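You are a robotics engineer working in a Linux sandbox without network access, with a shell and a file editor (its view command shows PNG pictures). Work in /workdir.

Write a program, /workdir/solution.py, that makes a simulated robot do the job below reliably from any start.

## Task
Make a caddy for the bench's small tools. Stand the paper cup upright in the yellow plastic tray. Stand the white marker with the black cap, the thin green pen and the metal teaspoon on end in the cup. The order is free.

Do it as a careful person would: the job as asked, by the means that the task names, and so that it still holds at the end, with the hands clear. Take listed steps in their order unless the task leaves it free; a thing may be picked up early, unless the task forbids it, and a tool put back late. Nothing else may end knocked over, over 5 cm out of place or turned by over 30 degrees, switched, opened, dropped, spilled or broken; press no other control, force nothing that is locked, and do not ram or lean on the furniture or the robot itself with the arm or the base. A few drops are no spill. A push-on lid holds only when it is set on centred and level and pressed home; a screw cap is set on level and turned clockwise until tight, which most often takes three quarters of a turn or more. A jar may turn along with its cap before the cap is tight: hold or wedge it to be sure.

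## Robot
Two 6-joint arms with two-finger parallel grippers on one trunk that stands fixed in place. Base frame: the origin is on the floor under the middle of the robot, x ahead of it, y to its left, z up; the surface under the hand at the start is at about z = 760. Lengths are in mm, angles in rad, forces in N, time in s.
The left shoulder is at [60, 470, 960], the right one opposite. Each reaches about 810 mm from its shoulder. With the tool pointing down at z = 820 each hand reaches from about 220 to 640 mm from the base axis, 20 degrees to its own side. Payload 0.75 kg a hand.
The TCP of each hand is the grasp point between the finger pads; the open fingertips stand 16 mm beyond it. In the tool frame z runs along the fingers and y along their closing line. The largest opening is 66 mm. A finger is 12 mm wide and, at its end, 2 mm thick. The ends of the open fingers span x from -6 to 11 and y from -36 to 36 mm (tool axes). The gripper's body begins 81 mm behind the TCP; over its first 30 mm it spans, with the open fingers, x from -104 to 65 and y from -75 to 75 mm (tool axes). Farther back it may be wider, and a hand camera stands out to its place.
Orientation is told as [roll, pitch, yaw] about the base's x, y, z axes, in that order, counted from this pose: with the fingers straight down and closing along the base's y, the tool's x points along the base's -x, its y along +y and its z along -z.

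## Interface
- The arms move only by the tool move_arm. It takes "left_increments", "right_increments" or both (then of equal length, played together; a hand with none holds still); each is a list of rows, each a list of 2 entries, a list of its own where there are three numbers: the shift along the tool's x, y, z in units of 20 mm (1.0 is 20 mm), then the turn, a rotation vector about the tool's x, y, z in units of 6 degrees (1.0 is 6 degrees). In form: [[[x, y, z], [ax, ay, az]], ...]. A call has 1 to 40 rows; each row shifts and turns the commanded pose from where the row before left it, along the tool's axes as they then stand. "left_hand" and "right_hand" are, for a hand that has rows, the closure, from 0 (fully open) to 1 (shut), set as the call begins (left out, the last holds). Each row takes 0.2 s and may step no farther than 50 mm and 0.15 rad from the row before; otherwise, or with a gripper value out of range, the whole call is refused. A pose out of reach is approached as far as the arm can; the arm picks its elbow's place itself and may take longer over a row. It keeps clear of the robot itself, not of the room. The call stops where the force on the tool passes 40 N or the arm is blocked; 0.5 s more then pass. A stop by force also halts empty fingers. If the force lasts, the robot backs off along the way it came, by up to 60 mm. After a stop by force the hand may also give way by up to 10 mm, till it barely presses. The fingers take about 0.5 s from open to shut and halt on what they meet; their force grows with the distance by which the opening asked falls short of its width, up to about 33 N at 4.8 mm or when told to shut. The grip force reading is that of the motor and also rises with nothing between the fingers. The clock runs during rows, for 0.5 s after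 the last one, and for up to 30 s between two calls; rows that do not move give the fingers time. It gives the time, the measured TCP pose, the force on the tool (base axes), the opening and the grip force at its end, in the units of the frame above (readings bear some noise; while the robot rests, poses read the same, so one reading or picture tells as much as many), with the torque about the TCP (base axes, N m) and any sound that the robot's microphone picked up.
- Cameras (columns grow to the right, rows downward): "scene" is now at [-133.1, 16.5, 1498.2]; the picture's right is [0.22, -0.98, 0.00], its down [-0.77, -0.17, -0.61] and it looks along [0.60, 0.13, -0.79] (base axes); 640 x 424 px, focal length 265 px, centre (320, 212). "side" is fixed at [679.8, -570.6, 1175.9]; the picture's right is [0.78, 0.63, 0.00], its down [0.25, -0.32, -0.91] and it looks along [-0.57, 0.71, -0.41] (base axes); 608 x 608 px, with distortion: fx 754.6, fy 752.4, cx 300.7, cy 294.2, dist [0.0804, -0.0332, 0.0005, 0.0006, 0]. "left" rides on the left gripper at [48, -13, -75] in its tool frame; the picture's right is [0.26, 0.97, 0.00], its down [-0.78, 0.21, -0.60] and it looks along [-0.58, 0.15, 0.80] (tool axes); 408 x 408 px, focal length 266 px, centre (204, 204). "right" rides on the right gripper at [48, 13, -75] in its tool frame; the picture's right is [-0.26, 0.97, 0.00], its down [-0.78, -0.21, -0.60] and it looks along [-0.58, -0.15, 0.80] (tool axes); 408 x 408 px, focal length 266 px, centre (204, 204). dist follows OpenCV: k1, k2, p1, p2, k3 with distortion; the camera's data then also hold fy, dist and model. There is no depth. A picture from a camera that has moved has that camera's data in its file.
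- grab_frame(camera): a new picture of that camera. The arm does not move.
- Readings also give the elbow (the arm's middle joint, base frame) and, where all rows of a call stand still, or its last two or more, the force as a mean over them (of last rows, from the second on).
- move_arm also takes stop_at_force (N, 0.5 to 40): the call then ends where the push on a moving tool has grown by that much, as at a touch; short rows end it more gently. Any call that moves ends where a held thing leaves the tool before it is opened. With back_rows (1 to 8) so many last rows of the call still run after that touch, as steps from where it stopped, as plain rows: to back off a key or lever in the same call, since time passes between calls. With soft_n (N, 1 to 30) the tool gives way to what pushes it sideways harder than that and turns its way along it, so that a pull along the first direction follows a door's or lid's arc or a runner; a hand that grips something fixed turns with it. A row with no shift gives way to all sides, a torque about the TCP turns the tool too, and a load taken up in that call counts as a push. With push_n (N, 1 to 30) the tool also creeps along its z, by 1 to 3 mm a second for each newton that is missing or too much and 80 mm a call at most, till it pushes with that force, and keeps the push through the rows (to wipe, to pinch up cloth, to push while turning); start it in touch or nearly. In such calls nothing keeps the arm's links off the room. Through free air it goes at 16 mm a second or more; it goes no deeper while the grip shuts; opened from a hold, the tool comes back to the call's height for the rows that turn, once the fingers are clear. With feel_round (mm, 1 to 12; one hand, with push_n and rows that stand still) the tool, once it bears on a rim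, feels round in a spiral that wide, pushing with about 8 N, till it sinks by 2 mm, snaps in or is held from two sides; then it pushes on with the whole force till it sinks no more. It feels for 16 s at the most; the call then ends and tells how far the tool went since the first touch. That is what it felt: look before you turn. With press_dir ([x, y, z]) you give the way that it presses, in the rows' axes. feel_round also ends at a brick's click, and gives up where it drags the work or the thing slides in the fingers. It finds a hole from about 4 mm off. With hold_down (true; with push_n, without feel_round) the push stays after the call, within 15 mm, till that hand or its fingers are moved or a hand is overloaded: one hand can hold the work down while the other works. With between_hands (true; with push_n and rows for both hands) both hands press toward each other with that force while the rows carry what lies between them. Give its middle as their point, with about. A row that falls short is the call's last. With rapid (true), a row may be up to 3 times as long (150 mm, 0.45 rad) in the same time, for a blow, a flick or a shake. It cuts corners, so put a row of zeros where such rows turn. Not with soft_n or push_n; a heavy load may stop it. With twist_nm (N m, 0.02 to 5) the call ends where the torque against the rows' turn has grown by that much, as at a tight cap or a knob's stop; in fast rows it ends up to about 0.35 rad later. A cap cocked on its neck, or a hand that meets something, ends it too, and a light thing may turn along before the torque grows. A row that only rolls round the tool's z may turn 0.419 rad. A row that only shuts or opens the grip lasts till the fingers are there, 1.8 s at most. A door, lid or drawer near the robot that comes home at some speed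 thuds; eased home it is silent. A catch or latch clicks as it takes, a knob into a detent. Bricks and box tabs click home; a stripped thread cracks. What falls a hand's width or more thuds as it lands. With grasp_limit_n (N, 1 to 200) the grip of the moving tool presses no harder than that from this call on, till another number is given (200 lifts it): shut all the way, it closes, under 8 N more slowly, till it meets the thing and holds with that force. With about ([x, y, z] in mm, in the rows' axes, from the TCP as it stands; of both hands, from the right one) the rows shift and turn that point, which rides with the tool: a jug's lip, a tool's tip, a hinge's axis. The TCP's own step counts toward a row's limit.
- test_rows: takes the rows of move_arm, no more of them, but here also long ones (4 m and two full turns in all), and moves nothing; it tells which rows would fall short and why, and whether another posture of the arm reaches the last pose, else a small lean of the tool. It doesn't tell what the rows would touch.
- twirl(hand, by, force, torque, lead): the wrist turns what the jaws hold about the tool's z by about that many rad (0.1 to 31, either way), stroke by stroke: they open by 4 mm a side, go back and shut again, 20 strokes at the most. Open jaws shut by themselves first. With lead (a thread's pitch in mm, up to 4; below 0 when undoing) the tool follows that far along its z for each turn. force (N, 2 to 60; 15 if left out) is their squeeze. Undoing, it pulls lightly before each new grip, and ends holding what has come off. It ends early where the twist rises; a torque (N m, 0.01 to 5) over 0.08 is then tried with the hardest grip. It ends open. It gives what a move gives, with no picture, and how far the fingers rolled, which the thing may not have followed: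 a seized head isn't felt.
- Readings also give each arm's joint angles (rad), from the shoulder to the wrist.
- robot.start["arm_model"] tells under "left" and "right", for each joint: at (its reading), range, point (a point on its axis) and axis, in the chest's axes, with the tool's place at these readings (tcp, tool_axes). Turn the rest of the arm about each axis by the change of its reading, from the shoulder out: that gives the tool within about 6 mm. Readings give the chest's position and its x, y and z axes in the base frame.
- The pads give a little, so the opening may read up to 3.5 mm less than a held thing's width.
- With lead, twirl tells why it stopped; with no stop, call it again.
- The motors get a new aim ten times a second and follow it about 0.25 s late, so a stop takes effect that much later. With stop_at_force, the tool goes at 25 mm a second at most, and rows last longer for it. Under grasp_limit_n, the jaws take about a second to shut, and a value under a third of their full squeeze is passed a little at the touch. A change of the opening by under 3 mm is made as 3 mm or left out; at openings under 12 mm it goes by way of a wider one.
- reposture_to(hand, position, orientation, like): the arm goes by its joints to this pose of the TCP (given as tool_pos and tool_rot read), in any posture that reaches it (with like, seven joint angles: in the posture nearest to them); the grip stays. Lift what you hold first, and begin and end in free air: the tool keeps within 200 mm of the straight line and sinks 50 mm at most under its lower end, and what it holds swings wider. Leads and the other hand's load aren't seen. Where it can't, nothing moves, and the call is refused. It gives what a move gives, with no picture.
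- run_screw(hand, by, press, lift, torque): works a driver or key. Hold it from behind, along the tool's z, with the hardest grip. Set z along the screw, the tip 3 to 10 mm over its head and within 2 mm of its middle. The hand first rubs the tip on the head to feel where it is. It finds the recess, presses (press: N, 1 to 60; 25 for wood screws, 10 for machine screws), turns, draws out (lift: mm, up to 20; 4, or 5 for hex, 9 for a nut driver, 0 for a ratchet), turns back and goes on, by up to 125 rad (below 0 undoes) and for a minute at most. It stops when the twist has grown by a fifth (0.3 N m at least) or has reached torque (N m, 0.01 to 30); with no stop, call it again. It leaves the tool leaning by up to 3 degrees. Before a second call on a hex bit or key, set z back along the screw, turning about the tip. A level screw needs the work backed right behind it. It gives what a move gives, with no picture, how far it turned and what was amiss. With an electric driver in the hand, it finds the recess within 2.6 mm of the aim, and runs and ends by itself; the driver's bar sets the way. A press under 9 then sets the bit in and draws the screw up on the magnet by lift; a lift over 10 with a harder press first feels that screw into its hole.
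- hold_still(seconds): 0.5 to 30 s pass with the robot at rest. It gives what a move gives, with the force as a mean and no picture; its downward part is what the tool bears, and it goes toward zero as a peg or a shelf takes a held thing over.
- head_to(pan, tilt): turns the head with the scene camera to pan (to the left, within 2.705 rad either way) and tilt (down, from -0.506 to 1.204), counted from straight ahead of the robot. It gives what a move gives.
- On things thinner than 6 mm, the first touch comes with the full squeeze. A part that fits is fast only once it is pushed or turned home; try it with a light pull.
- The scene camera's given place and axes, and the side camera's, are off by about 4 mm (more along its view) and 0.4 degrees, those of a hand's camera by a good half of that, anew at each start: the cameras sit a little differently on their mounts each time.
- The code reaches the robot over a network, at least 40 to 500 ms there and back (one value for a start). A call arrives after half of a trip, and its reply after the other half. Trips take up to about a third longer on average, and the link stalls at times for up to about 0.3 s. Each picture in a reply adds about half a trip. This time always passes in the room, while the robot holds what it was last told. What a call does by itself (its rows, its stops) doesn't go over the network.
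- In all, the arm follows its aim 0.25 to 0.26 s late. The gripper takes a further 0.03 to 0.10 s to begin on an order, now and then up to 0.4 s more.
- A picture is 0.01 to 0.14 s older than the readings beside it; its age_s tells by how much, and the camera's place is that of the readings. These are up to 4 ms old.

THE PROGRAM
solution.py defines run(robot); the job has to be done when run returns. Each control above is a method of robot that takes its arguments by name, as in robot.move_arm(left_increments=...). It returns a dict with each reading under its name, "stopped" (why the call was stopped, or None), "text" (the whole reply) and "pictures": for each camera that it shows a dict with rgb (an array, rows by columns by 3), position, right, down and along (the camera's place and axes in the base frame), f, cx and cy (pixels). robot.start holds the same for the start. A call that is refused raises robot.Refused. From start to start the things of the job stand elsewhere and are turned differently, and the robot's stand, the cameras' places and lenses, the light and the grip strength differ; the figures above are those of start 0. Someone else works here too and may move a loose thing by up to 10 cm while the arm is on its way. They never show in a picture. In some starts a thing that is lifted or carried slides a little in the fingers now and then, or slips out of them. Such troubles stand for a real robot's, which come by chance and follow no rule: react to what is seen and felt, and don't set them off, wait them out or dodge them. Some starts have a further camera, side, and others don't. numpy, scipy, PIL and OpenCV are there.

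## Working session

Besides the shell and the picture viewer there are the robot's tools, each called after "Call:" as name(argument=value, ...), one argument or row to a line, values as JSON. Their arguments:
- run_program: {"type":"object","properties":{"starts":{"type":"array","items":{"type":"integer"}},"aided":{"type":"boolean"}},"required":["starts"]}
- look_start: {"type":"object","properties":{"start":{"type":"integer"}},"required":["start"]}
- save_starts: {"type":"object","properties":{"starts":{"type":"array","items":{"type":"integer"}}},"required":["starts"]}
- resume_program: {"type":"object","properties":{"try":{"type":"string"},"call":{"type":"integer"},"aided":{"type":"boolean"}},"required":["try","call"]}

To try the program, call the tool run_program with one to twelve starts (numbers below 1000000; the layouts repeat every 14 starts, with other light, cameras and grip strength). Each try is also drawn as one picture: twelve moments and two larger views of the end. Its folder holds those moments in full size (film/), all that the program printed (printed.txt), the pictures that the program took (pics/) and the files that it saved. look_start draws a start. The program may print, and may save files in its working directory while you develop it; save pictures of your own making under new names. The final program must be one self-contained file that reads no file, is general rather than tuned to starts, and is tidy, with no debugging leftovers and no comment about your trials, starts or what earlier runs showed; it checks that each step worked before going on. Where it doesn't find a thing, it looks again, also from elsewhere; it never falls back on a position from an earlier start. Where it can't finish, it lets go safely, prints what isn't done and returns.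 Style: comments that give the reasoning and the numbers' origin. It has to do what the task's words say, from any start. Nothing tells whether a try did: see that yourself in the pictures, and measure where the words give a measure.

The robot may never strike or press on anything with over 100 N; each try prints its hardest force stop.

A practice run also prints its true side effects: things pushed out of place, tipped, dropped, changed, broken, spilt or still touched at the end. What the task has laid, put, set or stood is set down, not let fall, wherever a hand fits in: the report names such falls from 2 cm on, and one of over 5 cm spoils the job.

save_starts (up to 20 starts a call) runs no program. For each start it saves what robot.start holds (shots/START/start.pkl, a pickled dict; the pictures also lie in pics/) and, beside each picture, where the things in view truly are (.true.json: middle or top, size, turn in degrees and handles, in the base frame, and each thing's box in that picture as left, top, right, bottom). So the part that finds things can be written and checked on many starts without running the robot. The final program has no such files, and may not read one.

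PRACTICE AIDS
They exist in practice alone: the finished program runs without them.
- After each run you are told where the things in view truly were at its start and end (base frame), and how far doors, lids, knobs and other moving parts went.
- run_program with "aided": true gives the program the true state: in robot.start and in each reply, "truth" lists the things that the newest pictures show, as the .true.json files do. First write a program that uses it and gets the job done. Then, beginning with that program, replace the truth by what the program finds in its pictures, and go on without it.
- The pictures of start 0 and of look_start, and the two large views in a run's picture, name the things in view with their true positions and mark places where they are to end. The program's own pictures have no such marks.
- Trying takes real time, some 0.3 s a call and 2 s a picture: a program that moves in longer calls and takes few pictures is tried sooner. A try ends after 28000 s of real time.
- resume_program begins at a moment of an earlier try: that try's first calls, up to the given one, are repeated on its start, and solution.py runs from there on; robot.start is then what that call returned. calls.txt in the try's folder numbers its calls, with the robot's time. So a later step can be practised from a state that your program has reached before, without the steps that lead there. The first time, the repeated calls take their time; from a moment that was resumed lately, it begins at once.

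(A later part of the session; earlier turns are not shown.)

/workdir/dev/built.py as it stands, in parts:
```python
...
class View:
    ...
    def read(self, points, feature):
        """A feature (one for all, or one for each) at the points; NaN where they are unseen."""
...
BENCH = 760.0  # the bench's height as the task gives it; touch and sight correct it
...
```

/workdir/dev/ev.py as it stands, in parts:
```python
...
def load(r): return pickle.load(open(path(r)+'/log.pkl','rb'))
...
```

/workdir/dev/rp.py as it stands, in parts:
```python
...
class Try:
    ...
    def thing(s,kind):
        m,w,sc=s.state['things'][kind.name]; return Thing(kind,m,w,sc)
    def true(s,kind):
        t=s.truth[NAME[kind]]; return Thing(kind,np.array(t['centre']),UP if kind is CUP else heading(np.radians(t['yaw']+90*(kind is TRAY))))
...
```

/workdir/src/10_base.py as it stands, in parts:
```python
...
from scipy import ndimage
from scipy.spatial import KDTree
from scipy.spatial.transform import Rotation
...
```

```bash
cd /workdir; cat src/55_calib.py src/60_plan.py
```

```text
# ---------------------------------------------------------------------------- calibration
# The hands lie some degrees from where they are read, as if each joint's zero were off. The
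# arms' offsets, the cameras' seats and the things' places are fitted together, so that each
# thing appears in each picture where it should.

# How far off each may be. An arm: its joints (rad), its camera's place (mm) and turn (rad).
ARM_SPREAD = np.r_[np.radians([1, 0.7, 0.7, 3, 2, 3]), [2.5] * 3, [np.radians(0.25)] * 3]
HEAD_SPREAD = np.r_[[5.0] * 3, [np.radians(0.4)] * 3]
THING_SPREAD = np.array([30, 30, 0.2])


def sightings(views, things, search):
    """For each thing in each view: the view, the thing's number and its marks' pixels."""
    found = []
    for view, (number, thing) in itertools.product(views, enumerate(things)):
        if np.isfinite(view.read(thing.marks(), GREY)).mean() < 0.7:
            continue
        if search and view.owner:
            seen = find_resting(thing.kind, [view], thing.middle, 50, 1)[0]
            if thing.kind is TRAY:
                seen.way = seen.way * np.sign(seen.way @ thing.way)
        else:
            seen = refit(thing, [view], 2.5)
        if seen.score > 0.7 * thing.kind.least and seen.way @ thing.way > 0.95:
            found.append((view, number, view.project(seen.marks())[0]))
    return found


def calibrate(arms, head, views, things):
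    """Fit the arms, the head's view and the things; returns each arm's count of good sightings."""
    spread = np.r_[np.tile(ARM_SPREAD, 2), HEAD_SPREAD, np.tile(THING_SPREAD, len(things))]
    given_head = head.place, head.axes
    given_things = [(thing.middle, thing.way) for thing in things]

    def misses(x):
        """Adopt these values, in units of their spread; gives each sighting's miss in pixels."""
        *of_arms, of_head, of_things = np.split(x * spread, [12, 24, 30])
        for arm, part in zip(arms, of_arms):
            place, axes = arm.given_mount
            arm.offsets, arm.mount = part[:6], (place + part[6:9], spin(part[9:]) @ axes)
        head.place, head.axes = given_head[0] + of_head[:3], spin(of_head[3:]) @ given_head[1]
        for view in views:
            view.update_pose()
        for thing, (middle, way), part in zip(things, given_things, of_things.reshape(-1, 3)):
            thing.middle, thing.way = middle + part * [1, 1, 0], turn(2, part[2]) @ way
        marks = [thing.marks() for thing in things]
        return np.array([(view.project(marks[number])[0] - pixels).ravel()
                         for view, number, pixels in seen])

    x = np.zeros(len(spread))
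    # Each round measures anew from the better poses. In its Gauss-Newton steps, wrong
    # sightings lose their say as the tolerance (pixels) narrows.
    for search, tolerances in ((True, [20, 10, 5, 3]), (True, [5, 3, 2]), (False, [2, 1.5, 1]),
                               (False, [1, 1])):
        seen = sightings([head] + views, things, search)
        for tolerance in tolerances if seen else []:
            miss = misses(x)
            slope = np.array([(misses(x + 1e-3 * e) - miss).ravel() for e in np.eye(len(x))]) / 1e-3
            weight = np.repeat(0.5 / (tolerance ** 2 + (miss ** 2).mean(1)), miss.shape[1])
            x -= np.linalg.solve(slope * weight @ slope.T + np.eye(len(x)),
                                 slope * weight @ miss.ravel() + x)
        miss = misses(x)
    good = [view.owner for (view, _, _), row in zip(seen, miss) if abs(row).mean() < 1.2]
    return [good.count(arm) for arm in arms], miss


# ---------------------------------------------------------------------------- room to move

class World:
    """What is known to be on the bench."""

    def __init__(self):
        self.things = {}
        self.tall = None  # a search tree of spots on tall things that are no part of the job

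    def gap(self, points, radii=0.0, skip=()):
        """The least distance from these balls (the last axis but one) to anything but the bench."""
        gaps = [thing.distance(points) for kind, thing in self.things.items() if kind not in skip]
        gaps.append(np.maximum(points[..., 0] - STAND_FRONT, points[..., 2] - STAND_TOP))
        if self.tall:
            gaps.append(self.tall.query(np.nan_to_num(points), distance_upper_bound=99)[0] - 20)
        return (np.min(gaps, 0) - radii).min(-1)

    def hand_gap(self, arm, q, opening, skip=()):
        """The room round an arm in these postures; the fingers may touch the bench and skip."""
        middles, radii = arm_balls(arm, q)
        fingers = finger_places(*arm.forward(q), opening)
        # The body passes over low clutter (dishes, a sponge, a cloth) without having to know it.
        over_clutter = (middles[..., 2] - radii).min(-1) - BENCH - 35
        return np.minimum.reduce([self.gap(middles, radii), over_clutter,
                                  self.gap(fingers, skip=skip)])

    def load_gap(self, load, pos, rot, skip=()):
        """The room round a thing that is held (load, in tool axes), with the tool at poses."""
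        middles, radii = load.balls()
        return self.gap(pos[..., None, :] + middles @ inverse(rot), radii, (load.kind, *skip))

    def route(self, arm, goal, load=None):
        """Postures that lead to a goal through free air, lifted at the shoulder if need be."""
        start, options = arm.joints, []
        for lift in (0, 0.06, 0.12, 0.2, 0.3, 0.45):
            raised = np.array([start, start, goal, goal]) - np.outer([0, 1, 1, 0], np.eye(6)[1]) * lift
            legs = list(zip(raised, raised[1:])) if lift else [(start, goal)]
            q = np.vstack([start] + [arm.sweep(*leg, 10) for leg in legs])
            pos, rot = arm.forward(q)
            lowest = finger_places(pos, rot, arm.opening)[..., 2].min(-1)
            gap = self.hand_gap(arm, q, arm.opening, (load.kind,) if load else ())
            if load:
                lowest = np.minimum(lowest, (pos[:, None] + load.balls()[0] @ inverse(rot))[..., 2].min(-1))
                gap = np.minimum(gap, self.load_gap(load, pos, rot))
            gap = np.minimum(gap, lowest - BENCH - 35)
            # Near its two ends a route can have no more room than they have.
            steps = np.arange(len(q))
            wanted = np.minimum(np.minimum(gap[0] - 3 + 2 * steps, gap[-1] - 3 + 2 * steps[::-1]), 22)
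            options.append(((gap - wanted).min(), legs))
            if options[-1][0] >= 0:
                break
        shortfall, legs = max(options, key=lambda option: option[0])
        if shortfall < -15:
            raise Trouble(f"no free way for the {arm.side} arm")
        return np.vstack([arm.sweep(*leg) for leg in legs])


def finger_places(pos, rot, opening):
    points = np.vstack([finger_points(opening, side, 11) for side in BOTH])
    return pos[..., None, :] + points @ inverse(rot)


def travel(q, start):
    """The cost of going from posture to posture: the wrist's joints carry least."""
    return np.nan_to_num(abs(q - start)) @ np.array([1.5, 1.5, 1.5, 0.7, 0.7, 0.5])


def strain(arm, q):
    """The cost of postures near the end of the arm's range; infinite past it."""
    room = arm.leeway(q)
    return np.where(room > 0.03, 12 * np.maximum(0.25 - room, 0), np.inf)


def tightness(gap, least, enough):
    """The cost of a narrow gap: 1 for each mm short of enough, infinite under least."""
    return np.where(gap >= least, np.maximum(enough - gap, 0), np.inf)


def cheapest(cost, count):
    """The places of the lowest finite costs."""
    order = np.argsort(np.nan_to_num(cost, nan=np.inf))[:count]
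    return order[np.isfinite(cost[order])]


def axes_of(first, second):
    """Rotation matrices with these first two columns."""
    first, second = np.broadcast_arrays(first, second)
    return np.stack([first, second, np.cross(first, second)], -1)


# ---------------------------------------------------------------------------- where to look from

@functools.cache
def finger_window(arm):
    """A view of the hand camera, and each pixel's distance from the open fingers or the border."""
    view = View(arm.robot.start["pictures"][arm.side], [], arm)
    pos, rot = arm.forward(view.motors + arm.offsets)
    fingers = sum(view.outline(pos + finger_points(FULL_OPENING, side, 3) @ rot.T) for side in BOTH)
    return view, ndimage.distance_transform_edt(np.pad(fingers[1:-1, 1:-1] == 0, 1))


def vantages(world, arm, points, distances, tilts, skip=()):
    """Postures from which the hand camera shows the points, and a cost for each.

    The camera looks down at their middle, which appears over or between the fingers.
    """
    distance, tilt, side, roll, row = grid(distances, np.radians(tilts), np.arange(8) * np.pi / 4,
                                           np.arange(12) * np.pi / 6, [-0.5, -0.3, -0.1])
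    back = heading(side) * np.sin(tilt)[:, None] + UP * np.cos(tilt)[:, None]
    place = points.mean(0) + back * distance[:, None]
    right = unit(np.cross(np.cross(back, heading(roll)), back))
    axes = axes_of(right, np.cross(right, back)) @ turn(0, np.arctan(row))
    rot = axes @ arm.mount[1].T
    q = arm.solve(place - apply(rot, arm.mount[0]), rot)
    cost = strain(arm, q) + 4 * tilt
    keep = np.isfinite(cost) & ((tilt > 0) | (side == 0))
    q, cost, place, axes = q[keep], cost[keep], place[keep], axes[keep]
    local = (points - place[:, None]) @ axes
    view, window = finger_window(arm)
    pixels = local[..., :2] / local[..., 2:] * view.focal + view.middle
    margin = ndimage.map_coordinates(window, [pixels[..., 1], pixels[..., 0]], order=0)
    sight = points[:, None] + np.linspace(0.08, 0.6, 10)[:, None] * (place[:, None] - points)[..., None, :]
    shown = ramp(margin, 0, 20) * (world.gap(sight, 6, (TRAY, *RODS, *skip)) > 0)
    cost += 30 * (1 - shown.mean(1))
    return q, cost


def free_vantage(world, arm, q, cost):
    """The cheapest of these postures that has room round it, or None."""
    best = cheapest(cost, 150)
    cost = cost[best] + tightness(world.hand_gap(arm, q[best], FULL_OPENING), 15, 25)
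    return q[best[cost.argmin()]] if np.isfinite(cost).any() else None


# ---------------------------------------------------------------------------- the cup's plan

PINCH_DEPTH = 18.0  # of the fingertips under the rim
PINCH_OPENING = 36.0
CUP_LIFT = TRAY_HEIGHT + 15


class Plan:
    """How to take a thing: the arm, its posture there, the opening and the way in."""

    def __init__(self, cost, arm, q, opening, way_in):
        self.cost, self.arm, self.q, self.opening, self.way_in = cost, arm, q, opening, way_in


def cup_settings(world, arm, q, load, spots):
    """Postures that set the held cup upright on one of the spots, and their costs."""
    pos, rot = arm.forward(q)
    cup = load.moved(pos, rot)
    axis = np.cross(cup.way, UP)
    rot = spin(unit(axis) * np.arctan2(norm(axis), cup.way[2])) @ rot
    spot, twist = grid(np.arange(len(spots)), np.radians(np.arange(-120, 121, 15)))
    rots = turn(2, twist) @ rot
    places = spots[spot, :3] + UP * CUP_HEIGHT / 2 - apply(rots, load.middle)
    down = arm.solve(places, rots)
    # The cup goes there upright along a straight line, so all of that has to be in reach.
    share = np.linspace(0, 1, 9)[:, None]
    line = arm.solve(pos + share[..., None] * (places - pos) + UP * CUP_LIFT,
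                     turn(2, share * twist) @ rot)
    jumps = abs(np.diff(line, axis=0)).max((0, 2))
    cost = (spots[spot, 3] + strain(arm, down) + strain(arm, line).max(0) + travel(down, q)
            + np.where(jumps < 0.6, 0, np.inf))
    return down, cost


def cup_plans(world, arm, spots):
    """Ways to take the upright cup by its wall, one finger inside, and set it on a spot.

    It is wider than the fingers open. They lie flat on the sloping wall, so it hangs upright.
    """
    cup = world.things[CUP]
    side, flip, pitch = grid(np.arange(24) * np.pi / 12, BOTH, np.radians([-40, -20, 0, 20, 40]))
    out = heading(side)
    down, normal = -unit(UP + CUP_TAPER * out), unit(out - CUP_TAPER * UP) * flip[:, None]
    rot = axes_of(np.cross(normal, down), normal) @ turn(1, pitch)
    pos = cup.at(CUP_HEIGHT / 2) + out * (CUP_RIM - 1) + down * PINCH_DEPTH - apply(rot, FINGERTIP)
    way_in = down * (PINCH_DEPTH + 30)
    q = arm.solve(pos, rot)
    cost = (strain(arm, q) + strain(arm, arm.solve(pos - way_in, rot)) + 5 * abs(pitch)
            + 0.5 * travel(q, arm.joints))
    plans = []
    for k in cheapest(cost, 40):
        total = (cost[k] + cup_settings(world, arm, q[k], cup.seen_from(pos[k], rot[k]), spots)[1].min()
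                 + tightness(world.hand_gap(arm, q[k], PINCH_OPENING, (CUP,)), 5, 15))
        plans.append(Plan(total, arm, q[k], PINCH_OPENING, way_in[k]))
    return plans


def tray_spots(world):
    """Places (x, y, z, cost) for the cup's foot in the tray: its middle, or near it."""
    tray = world.things[TRAY]
    along = np.array([0, -12, 12, -24, 24])
    return np.c_[tray.at(along) + UP * (TRAY_FLOOR - TRAY_HEIGHT / 2), abs(along) / 6]


# ---------------------------------------------------------------------------- a rod's plan

GRIP_INSET = {MARKER: 15.0, PEN: 20.0, SPOON: 16.0}  # from the end that will be on top
FOOT_GAP = 5.0  # between a rod's foot and the cup's floor as it is let go


def foot_of(load):
    """A held rod's far end, and the way to it."""
    way = load.way * np.sign(load.way @ (load.middle - FINGERTIP))
    return load.middle + way * load.kind.length / 2, way


def cup_slots(world, kind):
    """Lines along which a rod can go into the cup past those in it: feet, ways, entries, costs."""
    cup = world.things[CUP]
    draws = np.random.default_rng(0).uniform(-1, 1, (2500, 2, 3)) * [1, 1, 0]
    draws = draws[(norm(draws) < 1).all(1)]
    feet = cup.at(CUP_FLOOR + FOOT_GAP - CUP_HEIGHT / 2) + draws[:, 0] * 17
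    ways = unit(feet - cup.at(CUP_HEIGHT / 2) - draws[:, 1] * 32)
    # The spoon's bowl is too wide to pass the rim where its handle will be; it comes in steeper.
    entries = unit(ways - UP * (kind is SPOON))
    entries *= (CUP_HEIGHT + 25) / entries[:, 2:]
    middles, radii = Thing(kind, np.zeros(3), UP).balls()
    points = feet[:, None] - ways[:, None] * (kind.length / 2 - middles[:, 2:])
    gap = np.min([world.gap(points + share * entries[:, None], radii, (kind,))
                  for share in np.linspace(0, 1, 10)], 0)
    # Let go, a rod leans on toward the rim; the shorter that way, the softer it comes to rest.
    cost = tightness(gap, -8, 9) + 3 * (1 - norm(draws[:, 1]))
    best = cheapest(cost, 60)
    return feet[best], ways[best], entries[best], cost[best]


def rod_setting(world, arm, q, load, slots):
    """The best way to stand a held rod in a slot: its cost, and the postures above and in it."""
    feet, ways, entries, costs = slots
    foot, way = foot_of(load)
    slot, twist = grid(np.arange(len(feet)), np.arange(24) * np.pi / 12)
    across = unit(np.cross(ways[slot], heading(twist)))
    rot = axes_of(ways[slot], across) @ axes_of(way, np.array([0, 1.0, 0])).T
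    pos = feet[slot] - apply(rot, foot)
    share = np.linspace(0, 1, 4)[:, None, None]
    line = arm.solve(pos + share * entries[slot], rot)
    cost = (costs[slot] + strain(arm, line).max(0) + travel(line[-1], q) + travel(line[0], line[-1])
            + 3 * np.arccos(-rot[:, 2, 2]))
    best = cheapest(cost, 40)
    opening = 2 * max(load.kind.radii[:2]) + RELEASE_GAP
    cost = cost[best] + 0.5 * tightness(
        world.hand_gap(arm, line[:2, best], opening, (load.kind,)).min(0, initial=99), 0, 10)
    if not np.isfinite(cost).any():
        return np.inf, None, None
    return cost.min(), line[-1, best[cost.argmin()]], line[0, best[cost.argmin()]]


RELEASE_GAP = 12.0


def rod_grasps(world, arm, rod, views):
    """Ways to take a lying rod near one end, the fingertips reaching the bench.

    The spoon is taken by its handle. Tilting the tool along the rod spares tilt over the cup.
    """
    end, flip, tilt, spare = grid([-1] if rod.kind is SPOON else BOTH, BOTH,
                                  np.radians([0, 15, 30, 45]), [14, 26])
    way = -end[:, None] * rod.way
    down = unit(way * way[:, 2:] - UP)
    z = down * np.cos(tilt)[:, None] + way * np.sin(tilt)[:, None]
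    y = np.cross(down, way) * flip[:, None]
    rot = axes_of(np.cross(y, z), y)
    # A tilted fingertip, 10 mm wide, meets the bench with a corner.
    depth = (rod.kind.height - 5 * np.sin(tilt)) / np.cos(tilt)
    pos = (rod.at(end * (rod.kind.length / 2 - GRIP_INSET[rod.kind])) + z * depth[:, None]
           - apply(rot, FINGERTIP))
    opening = 2 * max(rod.kind.radii[:2]) + spare
    line = arm.solve(pos + np.linspace(0, HOVER, 4)[:, None, None] * UP, rot)
    cost = (strain(arm, line).max(0) + 0.5 * travel(line[0], arm.joints) + 4 * tilt
            + (26 - spare) / 8)
    plans = []
    for k in cheapest(cost, 99):
        gap = world.hand_gap(arm, line[:, k], opening[k], (rod.kind,)).min()
        # Low things that are no part of the job show as edges and colour under the fingers.
        under = finger_places(pos[k], rot[k], opening[k] + 12)
        under = under[under[:, 2] < BENCH + 35]
        clutter = pooled(views, lambda view: np.array([under, under]), np.array([[EDGE], [COLOUR]]), 0)
        plans.append(Plan(cost[k] + 0.7 * tightness(gap, 0, 14) + 10 * clutter.mean(), arm,
                          line[0, k], opening[k], -UP * HOVER))
    return [plan for plan in plans if np.isfinite(plan.cost)]


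HOVER = 55.0


def rod_plans(world, arm, rod, views, slots):
    """The grasps, each with the cost of standing the rod in the cup from there."""
    plans = rod_grasps(world, arm, rod, views)
    for plan in plans:
        load = rod.seen_from(*arm.forward(plan.q))
        plan.cost += rod_setting(world, arm, plan.q, load, slots)[0]
    return plans
```

```bash
cd /workdir; cat src/70_job.py; cat dev/harness.py dev/mk.sh dev/ev.py dev/rp.py dev/viz.py dev/load.py dev/t_cal2.py dev/t_plan.py
```

```text
# ---------------------------------------------------------------------------- the job

SURVEY_VIEWS = 8


def landmarks(thing):
    """The points that a picture of a thing has to show."""
    if thing.kind is CUP:
        return np.vstack([thing.at(CUP_HEIGHT / 2) + 50 * heading(np.arange(8) * np.pi / 4),
                          thing.middle])
    if thing.kind is TRAY:
        x, y, z = grid(BOTH * TRAY_HALF[0], BOTH * TRAY_HALF[1], [TRAY_HEIGHT / 2])
        return thing.middle + np.c_[x, y, z] @ turn(2, bearing(thing.way)).T
    return thing.at(np.linspace(-80, 80, 5))


class Job:
    def __init__(self, robot):
        self.robot = robot
        self.arms = [Arm(robot, side) for side in ("left", "right")]
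        self.world = World()
        self.things = self.world.things
        self.working = None  # the arm that is out of its parking place
        self.views = []  # the latest pictures of the bench
        self.standing = []  # the kinds of rod that are in the cup
        self.cup_seen_by = None

    # -- moving and looking

    def view(self, arm=None):
        camera = arm.side if arm else "scene"
        return View(self.robot.grab_frame(camera=camera)["pictures"][camera], self.arms, arm)

    def park(self):
        if self.working:
            self.working.follow(self.world.route(self.working, self.working.parked))
            self.working = None

    def go(self, arm, q, load=None):
        """Take an arm to a posture; one arm is out at a time, so they cannot meet."""
        if self.working is not arm:
            self.park()
        self.working = arm
        arm.follow(self.world.route(arm, q, load))

    def open_hand(self, arm):
        if arm.opening < FULL_OPENING - 4:
            arm.grip(FULL_OPENING)

    def look(self, arm, points, distances=(190, 230, 280), near=None, skip=(), apart=None):
        """A picture of the points from above, taken near a posture or apart from a view."""
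        q, cost = vantages(self.world, arm, points, distances, [0, 10, 20, 32], skip)
        places = arm.camera_pose(q)[0]
        cost += (norm(places - points.mean(0)) / 40
                 + travel(q, arm.joints if near is None else near))
        if apart:
            cost += 0.3 * np.maximum(60 - norm((places - apart.place)[:, :2]), 0)
        q = free_vantage(self.world, arm, q, cost)
        if q is None:
            raise Trouble(f"the {arm.side} hand cannot look at {np.round(points.mean(0))}")
        self.go(arm, q)
        self.open_hand(arm)
        return self.view(arm)

    # -- getting to know the bench

    def clear_the_view(self):
        """Draw both hands in and turn them aside, well over the cup's height."""
        for arm in self.arms:
            arm.resync()
            drawn_in = arm.posture(arm.joints[0], 330, arm.shoulder[2] + 80, arm.pose[1])
            arm.follow(np.vstack([arm.sweep(arm.joints, drawn_in), arm.sweep(drawn_in, arm.parked)]))

    def overview(self):
        """Find the things roughly with the head, turning it if the tray is not in view."""
        pan, tilt = self.robot.start["head pan, tilt"]
        for turned in (0, 0.6, -0.6):
            if turned:
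                self.robot.head_to(pan=pan + turned, tilt=tilt)
            view = self.view()
            tray = find_resting(TRAY, [view], np.array([550, 0]) @ turn(2, -pan - turned)[:2, :2], 480)[0]
            if tray.score > 0.5 * TRAY.least:
                self.things[TRAY] = tray
                self.take_stock([view], 0.6)
                return
        raise Trouble("the yellow tray is nowhere to be seen")

    def take_stock(self, views, share):
        """Note each thing that the views show with at least this share of a sure score."""
        for kind in (TRAY, CUP, PEN, MARKER, SPOON):
            found = self.candidates(kind, views, self.things[TRAY].middle, 80 if kind is TRAY else 420)
            if found and found[0].score > share * kind.least:
                self.things[kind] = found[0]

    def candidates(self, kind, views, middle, half):
        """Possible places of a thing, best first, but for those that are another rod's."""
        others = [self.things[other] for other in RODS
                  if other is not kind and other in self.things and kind in RODS]
        return [thing for thing in find_resting(kind, views, middle, half, 6)
                if thing.middle[0] > STAND_FRONT
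                and not any(other.score > other.kind.least
                            and np.median(other.distance(thing.balls()[0])) < 4 for other in others)]

    def survey(self, arm):
        """Pictures of the things from postures as unlike as can be, for the calibration."""
        aims = [thing.middle for thing in self.things.values()]
        options = []
        for aim in aims:
            q, cost = vantages(self.world, arm, aim[None], [270, 340], [0, 15, 30], (CUP,))
            q = q[cost < 5][::3]
            # Until the calibration is done, a hand may be 30 mm from where it is read.
            high = finger_places(*arm.forward(q), FULL_OPENING)[..., 2].min(-1) > BENCH + CUP_HEIGHT + 45
            options.append(q[high & (self.world.hand_gap(arm, q, FULL_OPENING) > 45)])
        options = [q for q in options if len(q)]
        chosen = []
        for q in itertools.islice(itertools.cycle(options), SURVEY_VIEWS):
            unlike = np.min([norm((q - other) * [2, 2, 2, 1, 1.5, 0.4]) for other in chosen], 0) if chosen else -travel(q, arm.joints)
            chosen.append(q[unlike.argmax()])
        views = []
        while chosen:
            self.go(arm, chosen.pop(travel(np.array(chosen), arm.joints).argmin()))
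            views.append(self.view(arm))
        return views

    def get_bearings(self):
        self.clear_the_view()
        self.overview()
        self.views = [view for arm in self.arms for view in self.survey(arm)]
        spots, counts = calibrate(self.arms, self.views, self.things[TRAY].middle, BENCH)
        self.take_stock(self.views, 0.8)
        self.note_tall_things(spots)

    def note_tall_things(self, spots):
        """Keep the matched spots that are high over the bench, in company, and not on the cup."""
        spots = spots[(spots[:, 2] > BENCH + 45) & (spots[:, 0] > STAND_FRONT + 30)]
        for thing in self.things.values():
            spots = spots[norm((spots - thing.middle)[:, :2]) > 110]
        if len(spots):
            spots = spots[KDTree(spots).query_ball_point(spots, 30, return_length=True) >= 8]
        self.world.tall = KDTree(spots) if len(spots) else None

    def locate(self, kind, arm, near=None):
        """Look at a resting thing closely, following it if it has been moved."""
        for _ in range(3):
            known = self.things[kind]
            self.views = [self.look(arm, landmarks(known), near=near, skip=(kind,))]
            found = self.candidates(kind, self.views, known.middle, 130)
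            if not found or found[0].score < 0.6 * kind.least:
                break
            self.things[kind] = found[0]
            if norm(found[0].middle - known.middle) < 20:
                if found[0].score > kind.least:
                    return
                break
        raise Trouble(f"the {kind.name} is not where it was")

    def inspect_cup(self, arm):
        """Look into the cup from two places, and note where it and the rods in it stand."""
        cup = self.things[CUP]
        floor = cup.at(CUP_FLOOR - CUP_HEIGHT / 2) + 20 * heading(np.arange(4) * np.pi / 2)
        points = np.vstack([landmarks(cup), floor])
        views = [self.look(arm, points, (210, 250))]
        views.append(self.look(arm, points, (210, 250), apart=views[0]))
        self.things[CUP] = cup = refit(cup, views, 8)
        self.things[TRAY] = refit(self.things[TRAY], views)
        for kind in self.standing:
            self.things[kind] = find_in_cup(self.things[kind], views, cup)
        self.cup_seen_by = arm

    # -- the cup

    def plan_cup(self, arms):
        plans = [plan for arm in arms for plan in cup_plans(self.world, arm, tray_spots(self.world))]
        return best_of(plans, "the cup cannot be carried to the tray")

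    def move_cup(self):
        arm = self.plan_cup(self.arms).arm
        self.locate(TRAY, arm)
        self.locate(CUP, arm, self.plan_cup([arm]).q)
        plan = self.plan_cup([arm])
        pos, rot = arm.forward(plan.q)
        self.go(arm, arm.solve(pos - plan.way_in, rot))
        self.view(arm)
        arm.grip(plan.opening)
        arm.slide(pos, rot, step=8)
        arm.settle(plan.q)
        load = self.things[CUP].seen_from(*arm.pose)
        arm.grip(0, force=10)
        self.view(arm)
        down, cost = cup_settings(self.world, arm, arm.joints, load, tray_spots(self.world))
        goal, goal_rot = arm.forward(down[cost.argmin()])
        arm.slide(pos + UP * CUP_LIFT, rot, step=8)
        self.view(arm)
        arm.slide(goal + UP * (CUP_LIFT - TRAY_FLOOR), goal_rot)
        self.view(arm)
        arm.slide(goal + UP * 6, goal_rot, step=8)
        arm.slide(goal, goal_rot, step=3)
        self.view(arm)
        self.things[CUP] = load.moved(goal, goal_rot)
        self.things[CUP].way = UP
        arm.grip(20)
        arm.slide(goal + UP * (PINCH_DEPTH + 30), goal_rot, step=8)
        self.inspect_cup(arm)

    # -- the rods

    def plan_rod(self, kind, arms):
        slots = cup_slots(self.world, kind)
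        plans = [plan for arm in arms
                 for plan in rod_plans(self.world, arm, self.things[kind], self.views, slots)]
        return best_of(plans, f"the {kind.name} cannot be brought to the cup")

    def touch_bench(self, arm, pos, rot):
        """Lower the fingertips by 3 mm steps until they stall; that presses with some 5 N."""
        arm.slide(pos + 6 * UP, rot, step=8)
        arm.settle(arm.solve(pos + 6 * UP, rot))
        for height in (3, 0, -3, -6, -9):
            before = arm.pose[0][2]
            arm.slide(pos + height * UP, rot, learn=False)
            if arm.pose[0][2] > max(before - 1.5, pos[2] + height + 2):
                break

    def stand_rod(self, kind):
        plan = self.plan_rod(kind, self.arms)
        arm = plan.arm
        if self.cup_seen_by is not arm:
            self.inspect_cup(arm)
        self.locate(kind, arm, plan.q)
        plan = self.plan_rod(kind, [arm])
        pos, rot = arm.forward(plan.q)
        self.go(arm, arm.solve(pos - plan.way_in, rot))
        self.view(arm)
        arm.grip(plan.opening)
        self.touch_bench(arm, pos, rot)
        now, now_rot = arm.pose
        load = self.things[kind].seen_from(at_height(now, pos[2]), now_rot)
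        load.middle[1], load.way = 0, unit(load.way * [1, 0, 1])
        arm.grip(0, force=200)
        self.view(arm)
        arm.slide(now + UP * HOVER, rot, step=8)
        self.view(arm)
        if arm.opening < 2:
            raise Trouble(f"the {kind.name} is not in the hand")
        cost, above, inside = rod_setting(self.world, arm, arm.joints, load, cup_slots(self.world, kind))
        self.go(arm, above, load)
        arm.settle(above, foot_of(load)[0], 2.5)
        self.view()
        arm.slide(*arm.forward(inside), step=7)
        self.view()
        self.things[kind] = load.moved(*arm.pose)
        arm.grip(arm.opening + RELEASE_GAP)
        pos, rot = arm.pose
        arm.slide(pos - 25 * rot[:, 2] + 15 * UP, rot, step=8)
        arm.slide(pos - 30 * rot[:, 2] + 50 * UP, rot)
        self.standing.append(kind)
        self.inspect_cup(arm)


def best_of(plans, complaint):
    plan = min(plans, key=lambda plan: plan.cost, default=None)
    if plan is None or not np.isfinite(plan.cost):
        raise Trouble(complaint)
    return plan


def run(robot):
    job = Job(robot)
    job.get_bearings()
    job.move_cup()
    for kind in RODS:
        job.stand_rod(kind)
    job.park()


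# ======================================================================== dev harness
import pickle, time, traceback
EV = []
def _things(t):
    t = t['things'] if isinstance(t, dict) else t or []
    return {x['name']: x for x in t if 'centre' in x and x['name'] in ('paper cup', 'marker pen', 'pen', 'teaspoon', 'tray for opened packs')}
class Rec:
    Refused = None
    def __init__(s, r): s.r, s.start, s.Refused, s.n = r, r.start, r.Refused, 0
    def __getattr__(s, name):
        def call(**k):
            out = getattr(s.r, name)(**k); s.n += 1
            EV.append(dict(type=name, n=s.n, args={a: (len(b) if a.endswith('increments') else b) for a, b in k.items()},
                           r={a: b for a, b in out.items() if a not in ('pictures', 'truth', 'text')}, text=out.get('text') if out.get('stopped') or 'sound' in (out.get('text') or '') else None,
                           truth=_things(out.get('truth')), pic=next(iter((out.get('pictures') or {}).values()), None)))
            return out
        return call
def _state(job):
    return dict(things={k.name: (t.middle.copy(), np.array(t.way), float(t.score)) for k, t in job.things.items()},
                cal={a.side: (a.offsets.copy(), a.mount) for a in job.arms}, standing=[k.name for k in job.standing])
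def _wrap(name, f):
    def g(self, *a, **k):
        tag = name + ' ' + ' '.join(getattr(x, 'name', None) or getattr(x, 'side', '') for x in a if hasattr(x, 'name') or hasattr(x, 'side'))
        EV.append(dict(type='in', tag=tag, state=_state(self)))
        try: out = f(self, *a, **k)
        except Trouble as e:
            EV.append(dict(type='trouble', tag=tag, msg=str(e), state=_state(self))); raise
        EV.append(dict(type='out', tag=tag, state=_state(self), ret=dict(out.__dict__, arm=out.arm.side) if isinstance(out, Plan) else (out.middle.copy(), out.way.copy(), out.score) if isinstance(out, Thing) else out if isinstance(out, (bool, np.bool_)) else None))
        return out
    return g
for _n, _f in list(vars(Job).items()):
    if callable(_f) and _n not in ('__init__', 'view', 'go', 'open_hand', 'candidates', 'look', 'park'): setattr(Job, _n, _wrap(_n, _f))
_run = run
def run(robot):
    t0 = time.process_time()
    try: _run(Rec(robot))
    except Exception: print(traceback.format_exc()[-900:])
    finally:
        pickle.dump(dict(start=robot.start, ev=EV), open('log.pkl', 'wb')); print('cpu', round(time.process_time() - t0))
#!/bin/sh
# mk.sh [final]: build solution.py, with the recording harness unless "final"
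cd /workdir; cat src/*.py > solution.py
[ "$1" = final ] || cat dev/harness.py >> solution.py
python -m py_compile solution.py && python -m pyflakes solution.py 2>/dev/null; wc -l solution.py
"""ev.py RUN [from] [to]: timeline of a recorded try"""
import sys,pickle,glob,numpy as np
np.set_printoptions(precision=0,suppress=True,linewidth=200)
TN={'yellow tray':'tray for opened packs','paper cup':'paper cup','marker':'marker pen','pen':'pen','teaspoon':'teaspoon'}
def path(r): return r if r.startswith('/') else sorted(glob.glob(f'/workdir/runs/{r}*' if '_' not in r else f'/workdir/runs/{r.split("_")[0]}_start{r.split("_")[1]}'))[0]
def load(r): return pickle.load(open(path(r)+'/log.pkl','rb'))
def I(v): return '('+','.join(str(int(round(x))) for x in v)+')'
if __name__=='__main__':
    D=load(sys.argv[1]); lo=int(sys.argv[2]) if len(sys.argv)>2 else 0; hi=int(sys.argv[3]) if len(sys.argv)>3 else 9999
    last={}; est={}; n=0
    for e in D['ev']:
        n=e.get('n',n); show=lo<=n<=hi
        if 'n' in e:
            ch=[]
            for k,t in e['truth'].items():
                v=np.r_[t['centre'],t['tilt']]
                if k not in last or abs(v-last[k]).max()>1.5:
                    if k in last: ch.append(f"{k[:6]}->{I(t['centre'])} y{t['yaw']:.0f} t{t['tilt']}")
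                    last[k]=v
            if not show: continue
            if e['type']=='grab_frame': print(n,'PIC',e['args']['camera'],*ch); continue
            s='left' if 'left_increments' in e['args'] or e['args'].get('hand')=='left' else 'right'; r=e['r']
            if '-v' in sys.argv or ch or e['text'] or s+'_hand' in e['args']: print(n,s[0],f"t{r['t']:.0f}",I(r[s+'_tool_pos']),f"op {r[s+'_opening']} F{r[s+'_finger_force']}",*ch,[l for l in (e['text'] or '').split('\n') if 'sound' in l or 'stop' in l] or '')
        else:
            ch=[]
            for k,(m,w,sc) in e['state']['things'].items():
                if k not in est or abs(est[k]-m).max()>0.01:
                    est[k]=m; ch.append(f"{k[:6]} {I(m)} e{I(m-last[TN[k]][:3]) if TN[k] in last else ''} t{np.degrees(np.arcsin(min(1,abs(w[2])))):.0f} s{sc:.2f};")
            if not show: continue
            if e['type']=='trouble': print('   TROUBLE',e['tag'],e['msg'],*ch)
            elif e['type']=='in':
                if e['tag'].split()[0] in('stand_rod','move_cup') or ch: print('  >>',e['tag'],*ch)
            elif ch or e['ret'] is not None: print('  <<',e['tag'],*ch,f"cost {e['ret']['cost']:.1f} {e['ret']['arm']} op {e['ret']['opening']}" if isinstance(e['ret'],dict) else e['ret'] if e['ret'] is not None else '')
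"""replay helpers: rebuild Views from a recorded try"""
from viz import *
import ev as EVM
class Try:
    def __init__(s,r):
        s.D=EVM.load(r); s.rb=Rb(); s.rb.start=s.D['start']; s.A={k:Arm(s.rb,k) for k in('left','right')}; s.ev=s.D['ev']
        s.cal=[e for e in s.ev if 'state' in e][-1]['state']['cal']
        s.pics=[e['n'] for e in s.ev if e.get('pic')]
    def calibrated(s):
        for k,a in s.A.items(): a.offsets,a.mount=s.cal[k]
        return s
    def upto(s,n):
        s.truth={}; s.state=None
        for e in s.ev:
            if e.get('n',0)>n: break
            if 'state' in e: s.state=e['state']
            if 'n' in e:
                s.truth.update(e['truth']); s.last=e
                if 'left_tool_pos' in e['r']:
                    for a in s.A.values(): a.reading=e['r']
    def view(s,n):
        s.upto(n); e=s.last; return View(e['pic'],list(s.A.values()),s.A.get(e['args']['camera']))
    def thing(s,kind):
        m,w,sc=s.state['things'][kind.name]; return Thing(kind,m,w,sc)
    def true(s,kind):
        t=s.truth[NAME[kind]]; return Thing(kind,np.array(t['centre']),UP if kind is CUP else heading(np.radians(t['yaw']+90*(kind is TRAY))))
    def survey(s):
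        out=[];on=0
        for e in s.ev:
            if e.get('tag','').startswith('survey'): on=e['type']=='in'
            if on and e.get('pic'): out.append(e['n'])
        return out
if __name__=='__main__':
    t=Try(sys.argv[1]).calibrated(); N=t.survey() if sys.argv[2]=='s' else [n for n in t.pics if int(sys.argv[2])<=n<=int(sys.argv[3])]
    ims=[]
    for n in N:
        v=t.view(n); im=np.clip(v.rgb*1.25,0,255).astype(np.uint8)
        if '-d' in sys.argv:
            nxt=[e for e in t.ev[[id(x) for x in t.ev].index(id(t.last)):] if 'state' in e][0]; t.state=nxt['state']
            for k in NAME:
                if k.name in t.state['things']: draw(im,v,t.thing(k))
        if im.shape[1]>408: im=im[:408,116:524].copy()
        ims.append(label(im,str(n)))
    sheet(ims,min(len(ims),5 if len(ims)>8 else 4))
    print({k:(np.degrees(o).round(1),(m[0]-t.A[k].given_mount[0]).round(1)) for k,(o,m) in t.cal.items()})
from load import *
def draw(im,v,th,scale=1,col=None):
    px,d=v.project(th.kind.probe_points(v,th.middle,th.way))
    for p,w,dd in zip(px,th.kind.weights.sum(1),d):
        if dd>20: cv2.circle(im,(int((p[0]+.5)*scale),int((p[1]+.5)*scale)),1,col or ((255,0,0) if w>0 else (0,80,255)),-1)
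def crop(v,th,size=270,span=110):
    px,d=v.project(th.middle); s=size/2/(span*v.focal/d)
    M=np.array([[s,0,size/2-s*px[0]],[0,s,size/2-s*px[1]]])
    im=np.clip(cv2.warpAffine(v.rgb*np.where(v.free,1,0.6)[...,None].astype(np.float32),M,(size,size),flags=cv2.INTER_CUBIC)*1.3,0,255).astype(np.uint8)
    P,dd=v.project(th.kind.probe_points(v,th.middle,th.way))
    for p,w in zip(P*s+M[:,2],th.kind.weights.sum(1)):
        if abs(p).max()<2000: cv2.circle(im,(int(p[0]+.5),int(p[1]+.5)),1,(255,0,0) if w>0 else (0,80,255),-1)
    return im
def bestview(V,th):
    return min(V,key=lambda v:norm(v.place-th.middle)+2000*np.isnan(v.read(th.kind.probe_points(v,th.middle,th.way),GREY)).mean())
def sheet(ims,n,path='/workdir/v/a.png'):
    ims=list(ims)
    while len(ims)%n: ims.append(ims[0]*0)
    cv2.imwrite(path,np.vstack([np.hstack(ims[i:i+n]) for i in range(0,len(ims),n)])[...,::-1])
def label(im,t): cv2.putText(im,t,(3,14),0,0.45,(0,0,0),3); cv2.putText(im,t,(3,14),0,0.45,(255,255,0),1); return im
NAME={TRAY:'tray for opened packs',CUP:'paper cup',MARKER:'marker pen',PEN:'pen',SPOON:'teaspoon'}
import sys,pickle,glob,os,time,numpy as np,cv2
sys.path.insert(0,'/workdir')
def build(extra=(),out='/workdir/dev/built.py',upto='99'):
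    s=''.join(open(f).read() for f in sorted(glob.glob('/workdir/src/*.py')) if os.path.basename(f)[:2]<=upto)+''.join(open(f).read() for f in extra)
    open(out,'w').write(s)
build(); 
from built import *
np.set_printoptions(precision=1,suppress=True,linewidth=200)
class Rb: pass
def survey(run):
    D=pickle.load(open(run+'/log.pkl','rb')); r=Rb(); r.start=D['start']; A={k:Arm(r,k) for k in('left','right')}
    T={}
    for t in [D['start']['truth']]+[e['truth'] for e in D['log']]:
        for th in (t['things'] if isinstance(t,dict) else t):
            if 'centre' in th or th['name']=='tester tray': T[th['name']]=th
    return D,A,T
def mkview(e,A):
    for a in A.values(): a.reading=e['r']
    return View(e['pic'],list(A.values()),A.get(e['side']))
SURV=sorted(glob.glob('/workdir/runs/00[67]_start*'),key=lambda s:int(s.split('start')[1]))
from rp import *
def go(name,A,H,V,T):
    t=time.time()
    things=[find_resting(k,[H],np.array(T[NAME[TRAY]]['centre']),420,6)[0] for k in NAME]
    things=[x for x in things if x.score>0.5*x.kind.least]
    n,miss=calibrate(list(A.values()),H,V,things)
    print(name,n,len(miss),f'{np.median(abs(miss)):.2f}',*[f"{np.degrees(a.offsets)} {a.mount[0]-a.given_mount[0]}" for a in A.values()],round(time.time()-t))
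    print('       ',*[f"{x.kind.name[:4]} {(x.middle-T[NAME[x.kind]]['centre'])[:2]} {x.kind.score(V,x.middle,x.way):.2f}" for x in things])
for r in sys.argv[1:]:
    if r[0]=='o':
        D,A,T=survey(SURV[int(r[1:])]); V=[mkview(e,A) for e in D['log']]; go(r,A,V[0],V[1:],T)
    else:
        t=Try(r); H=t.view(t.pics[0]); T=dict(t.D['ev'][0].get('truth',{})); V=[t.view(n) for n in t.survey()]; go(r,t.A,H,V,t.truth)
from viz import *
class Win: pass
for run in SURV:
    D,A,T=survey(run); t=time.time(); W=World()
    for kind,n in NAME.items():
        W.things[kind]=Thing(kind,np.array(T[n]['centre']),UP if kind is CUP else heading(np.radians(T[n]['yaw']+90*(kind is TRAY))))
    for a in A.values(): a.read_joints=lambda a=a:a.parked
    o=[]
    for a in A.values():
        P=cup_plans(W,a,tray_spots(W)); o.append(f"{a.side[0]} {min([p.cost for p in P]+[np.inf]):4.1f}")
    W.things[CUP]=Thing(CUP,at_height(W.things[TRAY].middle,764+56),UP)
    V=[mkview(e,A) for e in D['log'] if e['side']=='scene']
    for kind in RODS:
        slots=cup_slots(W,kind); rod=W.things[kind]
        P=[p for a in A.values() for p in rod_plans(W,a,rod,V,slots)]
        if not P or not np.isfinite(min(p.cost for p in P)): o.append(f"| {kind.name} NONE {len(P)}"); continue
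        p=min(P,key=lambda p:p.cost); a=p.arm; pos,rot=a.forward(p.q); load=rod.seen_from(pos,rot)
        c,qa,qb=rod_setting(W,a,p.q,load,slots); new=load.moved(*a.forward(qb)); foot,way=foot_of(load)
        o.append(f"| {kind.name[:4]} {a.side[0]} {p.cost:4.1f} slot{slots[3].min():.0f} n{sum(np.isfinite(x.cost) for x in P):2d} t{np.degrees(np.arccos(-rot[2,2])):2.0f} s{np.sign(way[0]):+.0f} o{p.opening:.0f} a{np.degrees(np.arccos(-a.forward(qb)[1][2,2])):3.0f} l{np.degrees(np.arccos(abs(new.way[2]))):2.0f}")
        # settle to rim
        f=a.forward(qb)[0]+a.forward(qb)[1]@foot; cup=W.things[CUP]; h=unit((new.middle-f)*[1,1,0]); f=at_height(cup.middle-h*18,769); top=cup.at(56)+h*(44-max(kind.radii[:2]))
        w=unit(top-f); W.things[kind]=Thing(kind,f+w*kind.length/2,-w)
    print(run[-2:],*o,round(time.time()-t))
```

View /workdir/start0/pics/000_scene.png

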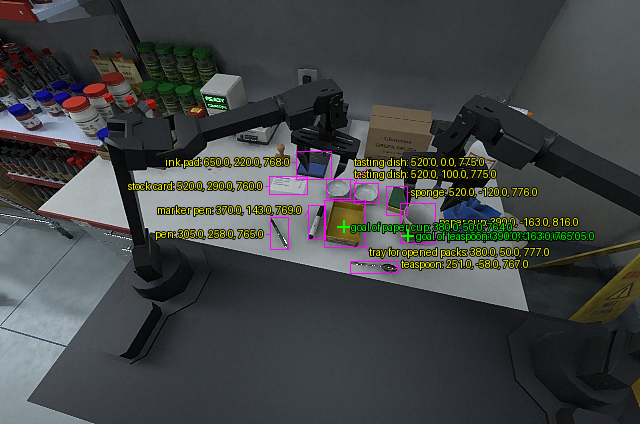

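```bash
cd /workdir; python - <<'E'
import re
p='src/60_plan.py'; s=open(p).read()
s=s.replace("""        self.things = {}
        self.tall = None  # a search tree of spots on tall things that are no part of the job
""","""        self.things = {}
        self.yard = None  # the lines round the part of the bench that is the job's

    def mark_out(self, arms):
        corners = [arm.shoulder for arm in arms] + [thing.middle for thing in self.things.values()]
        self.yard = ConvexHull(np.array(corners)[:, :2]).equations

    def roof(self, points):
        \"\"\"How high unknown things may stand at the points.

        Low ones (dishes, a sponge) may be anywhere; tall ones stand back from the work.
        \"\"\"
        outside = (points[..., :2] @ self.yard[:, :2].T + self.yard[:, 2]).max(-1)
        return BENCH + np.clip(1.5 * (outside - 130), 0, 300) + 35
""")
s=s.replace("""        if self.tall:
            gaps.append(self.tall.query(np.nan_to_num(points), distance_upper_bound=99)[0] - 20)
""","")
s=s.replace("""        # The body passes over low clutter (dishes, a sponge, a cloth) without having to know it.
        over_clutter = (middles[..., 2] - radii).min(-1) - BENCH - 35
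""","""        over_clutter = (middles[..., 2] - radii - self.roof(middles)).min(-1)
""")
open(p,'w').write(s)
p='src/10_base.py'; s=open(p).read()
s=s.replace("import KDTree","import ConvexHull"); open(p,'w').write(s)
p='dev/t_plan.py'; s=open(p).read()
s=s.replace("    for a in A.values(): a.read_joints","    W.mark_out(A.values())\n    for a in A.values(): a.read_joints"); open(p,'w').write(s)
E
python dev/t_plan.py
```

```text
t0 l  9.6 r  4.9 | teas l 13.1 slot0 n16 t 0 s+1 o35 a 74 l16 | mark l 29.7 slot9 n10 t15 s-1 o32 a 66 l10 | pen l 17.5 slot5 n14 t15 s-1 o36 a 69 l 6 1
t1 l  5.5 r  inf | teas r 16.5 slot0 n14 t15 s-1 o35 a 75 l15 | mark l 22.6 slot9 n20 t15 s-1 o44 a 68 l 7 | pen l 18.6 slot5 n16 t15 s-1 o36 a 78 l 9 1
t2 l  inf r  5.9 | teas r 11.5 slot0 n12 t15 s+1 o35 a 59 l16 | mark l 23.1 slot9 n18 t15 s-1 o44 a 66 l10 | pen l 19.7 slot5 n32 t15 s-1 o36 a 69 l 6 1
t3 l  7.7 r  inf | teas r 14.3 slot0 n12 t15 s-1 o35 a 66 l15 | mark l 23.0 slot10 n22 t15 s+1 o44 a 67 l 8 | pen l 17.9 slot6 n22 t15 s+1 o36 a 68 l10 1
t4 l  7.6 r  4.3 | teas r 11.9 slot0 n 8 t 0 s+1 o35 a 73 l17 | mark l 23.0 slot9 n16 t15 s-1 o44 a 77 l 8 | pen l 15.7 slot3 n18 t15 s+1 o36 a 83 l11 1
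t5 l  4.7 r  inf | teas r 14.3 slot0 n12 t15 s-1 o35 a 66 l15 | mark l 24.1 slot10 n18 t 0 s+1 o44 a 82 l12 | pen l 17.7 slot5 n16 t15 s+1 o36 a 79 l 8 1
t6 l  4.1 r  inf | teas l 19.1 slot0 n12 t 0 s+1 o35 a 75 l16 | mark l 22.0 slot9 n18 t15 s+1 o44 a 68 l 8 | pen l 22.1 slot6 n12 t15 s+1 o36 a 75 l 8 1
t7 l  3.5 r  inf | teas l 11.6 slot0 n 8 t 0 s+1 o35 a 76 l15 | mark l 24.9 slot10 n 6 t15 s+1 o44 a 77 l 8 | pen l 19.6 slot6 n 4 t 0 s+1 o36 a 81 l 9 1
t8 l  5.2 r  inf | teas l 18.7 slot0 n12 t 0 s+1 o35 a 75 l16 | mark l 23.2 slot9 n22 t 0 s+1 o44 a 83 l 7 | pen l 19.4 slot6 n19 t15 s+1 o36 a 73 l 8 1
t9 l  6.5 r  inf | teas l 14.7 slot0 n14 t 0 s+1 o35 a 76 l15 | mark l 24.9 slot10 n10 t 0 s+1 o44 a 81 l12 | pen l 19.4 slot5 n14 t 0 s+1 o36 a 82 l 8 1
10 l  3.6 r  inf | teas l 12.6 slot0 n12 t15 s-1 o35 a 60 l15 | mark l 22.3 slot9 n12 t15 s-1 o44 a 70 l10 | pen l 17.4 slot5 n24 t15 s-1 o36 a 70 l 8 1
11 l  4.3 r  inf | teas l 11.2 slot0 n20 t15 s-1 o35 a 61 l15 | mark l 25.0 slot10 n16 t15 s-1 o44 a 79 l 8 | pen l 19.6 slot6 n18 t 0 s+1 o36 a 81 l 9 1
12 l  4.8 r  4.4 | teas r 11.3 slot0 n 6 t 0 s+1 o35 a 74 l16 | mark l 23.4 slot9 n22 t 0 s+1 o44 a 82 l12 | pen l 20.3 slot5 n12 t15 s+1 o36 a 78 l14 1
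13 l  inf r  4.5 | teas r 12.3 slot0 n12 t15 s-1 o35 a 60 l15 | mark l 24.1 slot9 n16 t15 s-1 o44 a 66 l10 | pen l 17.1 slot5 n20 t15 s+1 o36 a 69 l 6 1
```

```bash
cd /workdir; python - <<'E'
import json,glob,numpy as np
for s in (0,3,10):
    T={}
    for f in glob.glob(f'shots/{s}/**/*.true.json',recursive=True):
        d=json.load(open(f))
        for t in (d['things'] if isinstance(d,dict) else d): T[t['name']]=t
    print(s,[(k[:10],[int(x) for x in t.get('centre',t.get('top'))],t.get('size')) for k,t in T.items()])
E
```

```text
0 [('paper cup', [390, -163, 765], [42.0, 42.0]), ('tester tra', [380, 50, 764], [104.0, 144.0]), ('marker pen', [370, 143, 769], [135.0, 20.0, 18.0]), ('pen', [305, 258, 765], [142.0, 12.0, 10.0]), ('teaspoon', [251, -58, 767], [140.0, 29.0, 14.0]), ('tray for o', [380, 50, 777], [110.0, 150.0, 35.0]), ('tasting di', [520, 0, 775], [85.0, 83.0, 30.0]), ('stock card', [520, 290, 760], [127.0, 76.0, 0.0]), ('sponge', [520, -120, 776], None), ('ink pad', [650, 220, 768], [110.0, 144.0, 16.0])]
3 [('paper cup', [433, -62, 765], [42.0, 42.0]), ('tester tra', [391, 161, 764], [104.0, 144.0]), ('marker pen', [468, 424, 769], [135.0, 20.0, 18.0]), ('pen', [349, 411, 765], [142.0, 12.0, 10.0]), ('teaspoon', [353, -11, 767], [140.0, 29.0, 14.0]), ('tray for o', [391, 161, 777], [110.0, 150.0, 35.0]), ('sponge', [570, 30, 776], None), ('microfibre', [579, -199, 773], None), ('tasting di', [570, 250, 775], [85.0, 83.0, 30.0]), ('stock card', [570, 440, 760], [127.0, 76.0, 0.0]), ('ink pad', [700, 370, 768], [110.0, 144.0, 16.0]), ('rubber sta', [700, 505, 799], [62.0, 32.0, 78.0])]
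10 [('paper cup', [665, 493, 765], [42.0, 42.0]), ('tester tra', [587, 587, 764], [104.0, 144.0]), ('marker pen', [529, 759, 769], [135.0, 20.0, 18.0]), ('pen', [460, 627, 765], [142.0, 12.0, 10.0]), ('teaspoon', [675, 295, 767], [140.0, 29.0, 14.0]), ('stock card', [516, 856, 760], [127.0, 76.0, 0.0])]
```

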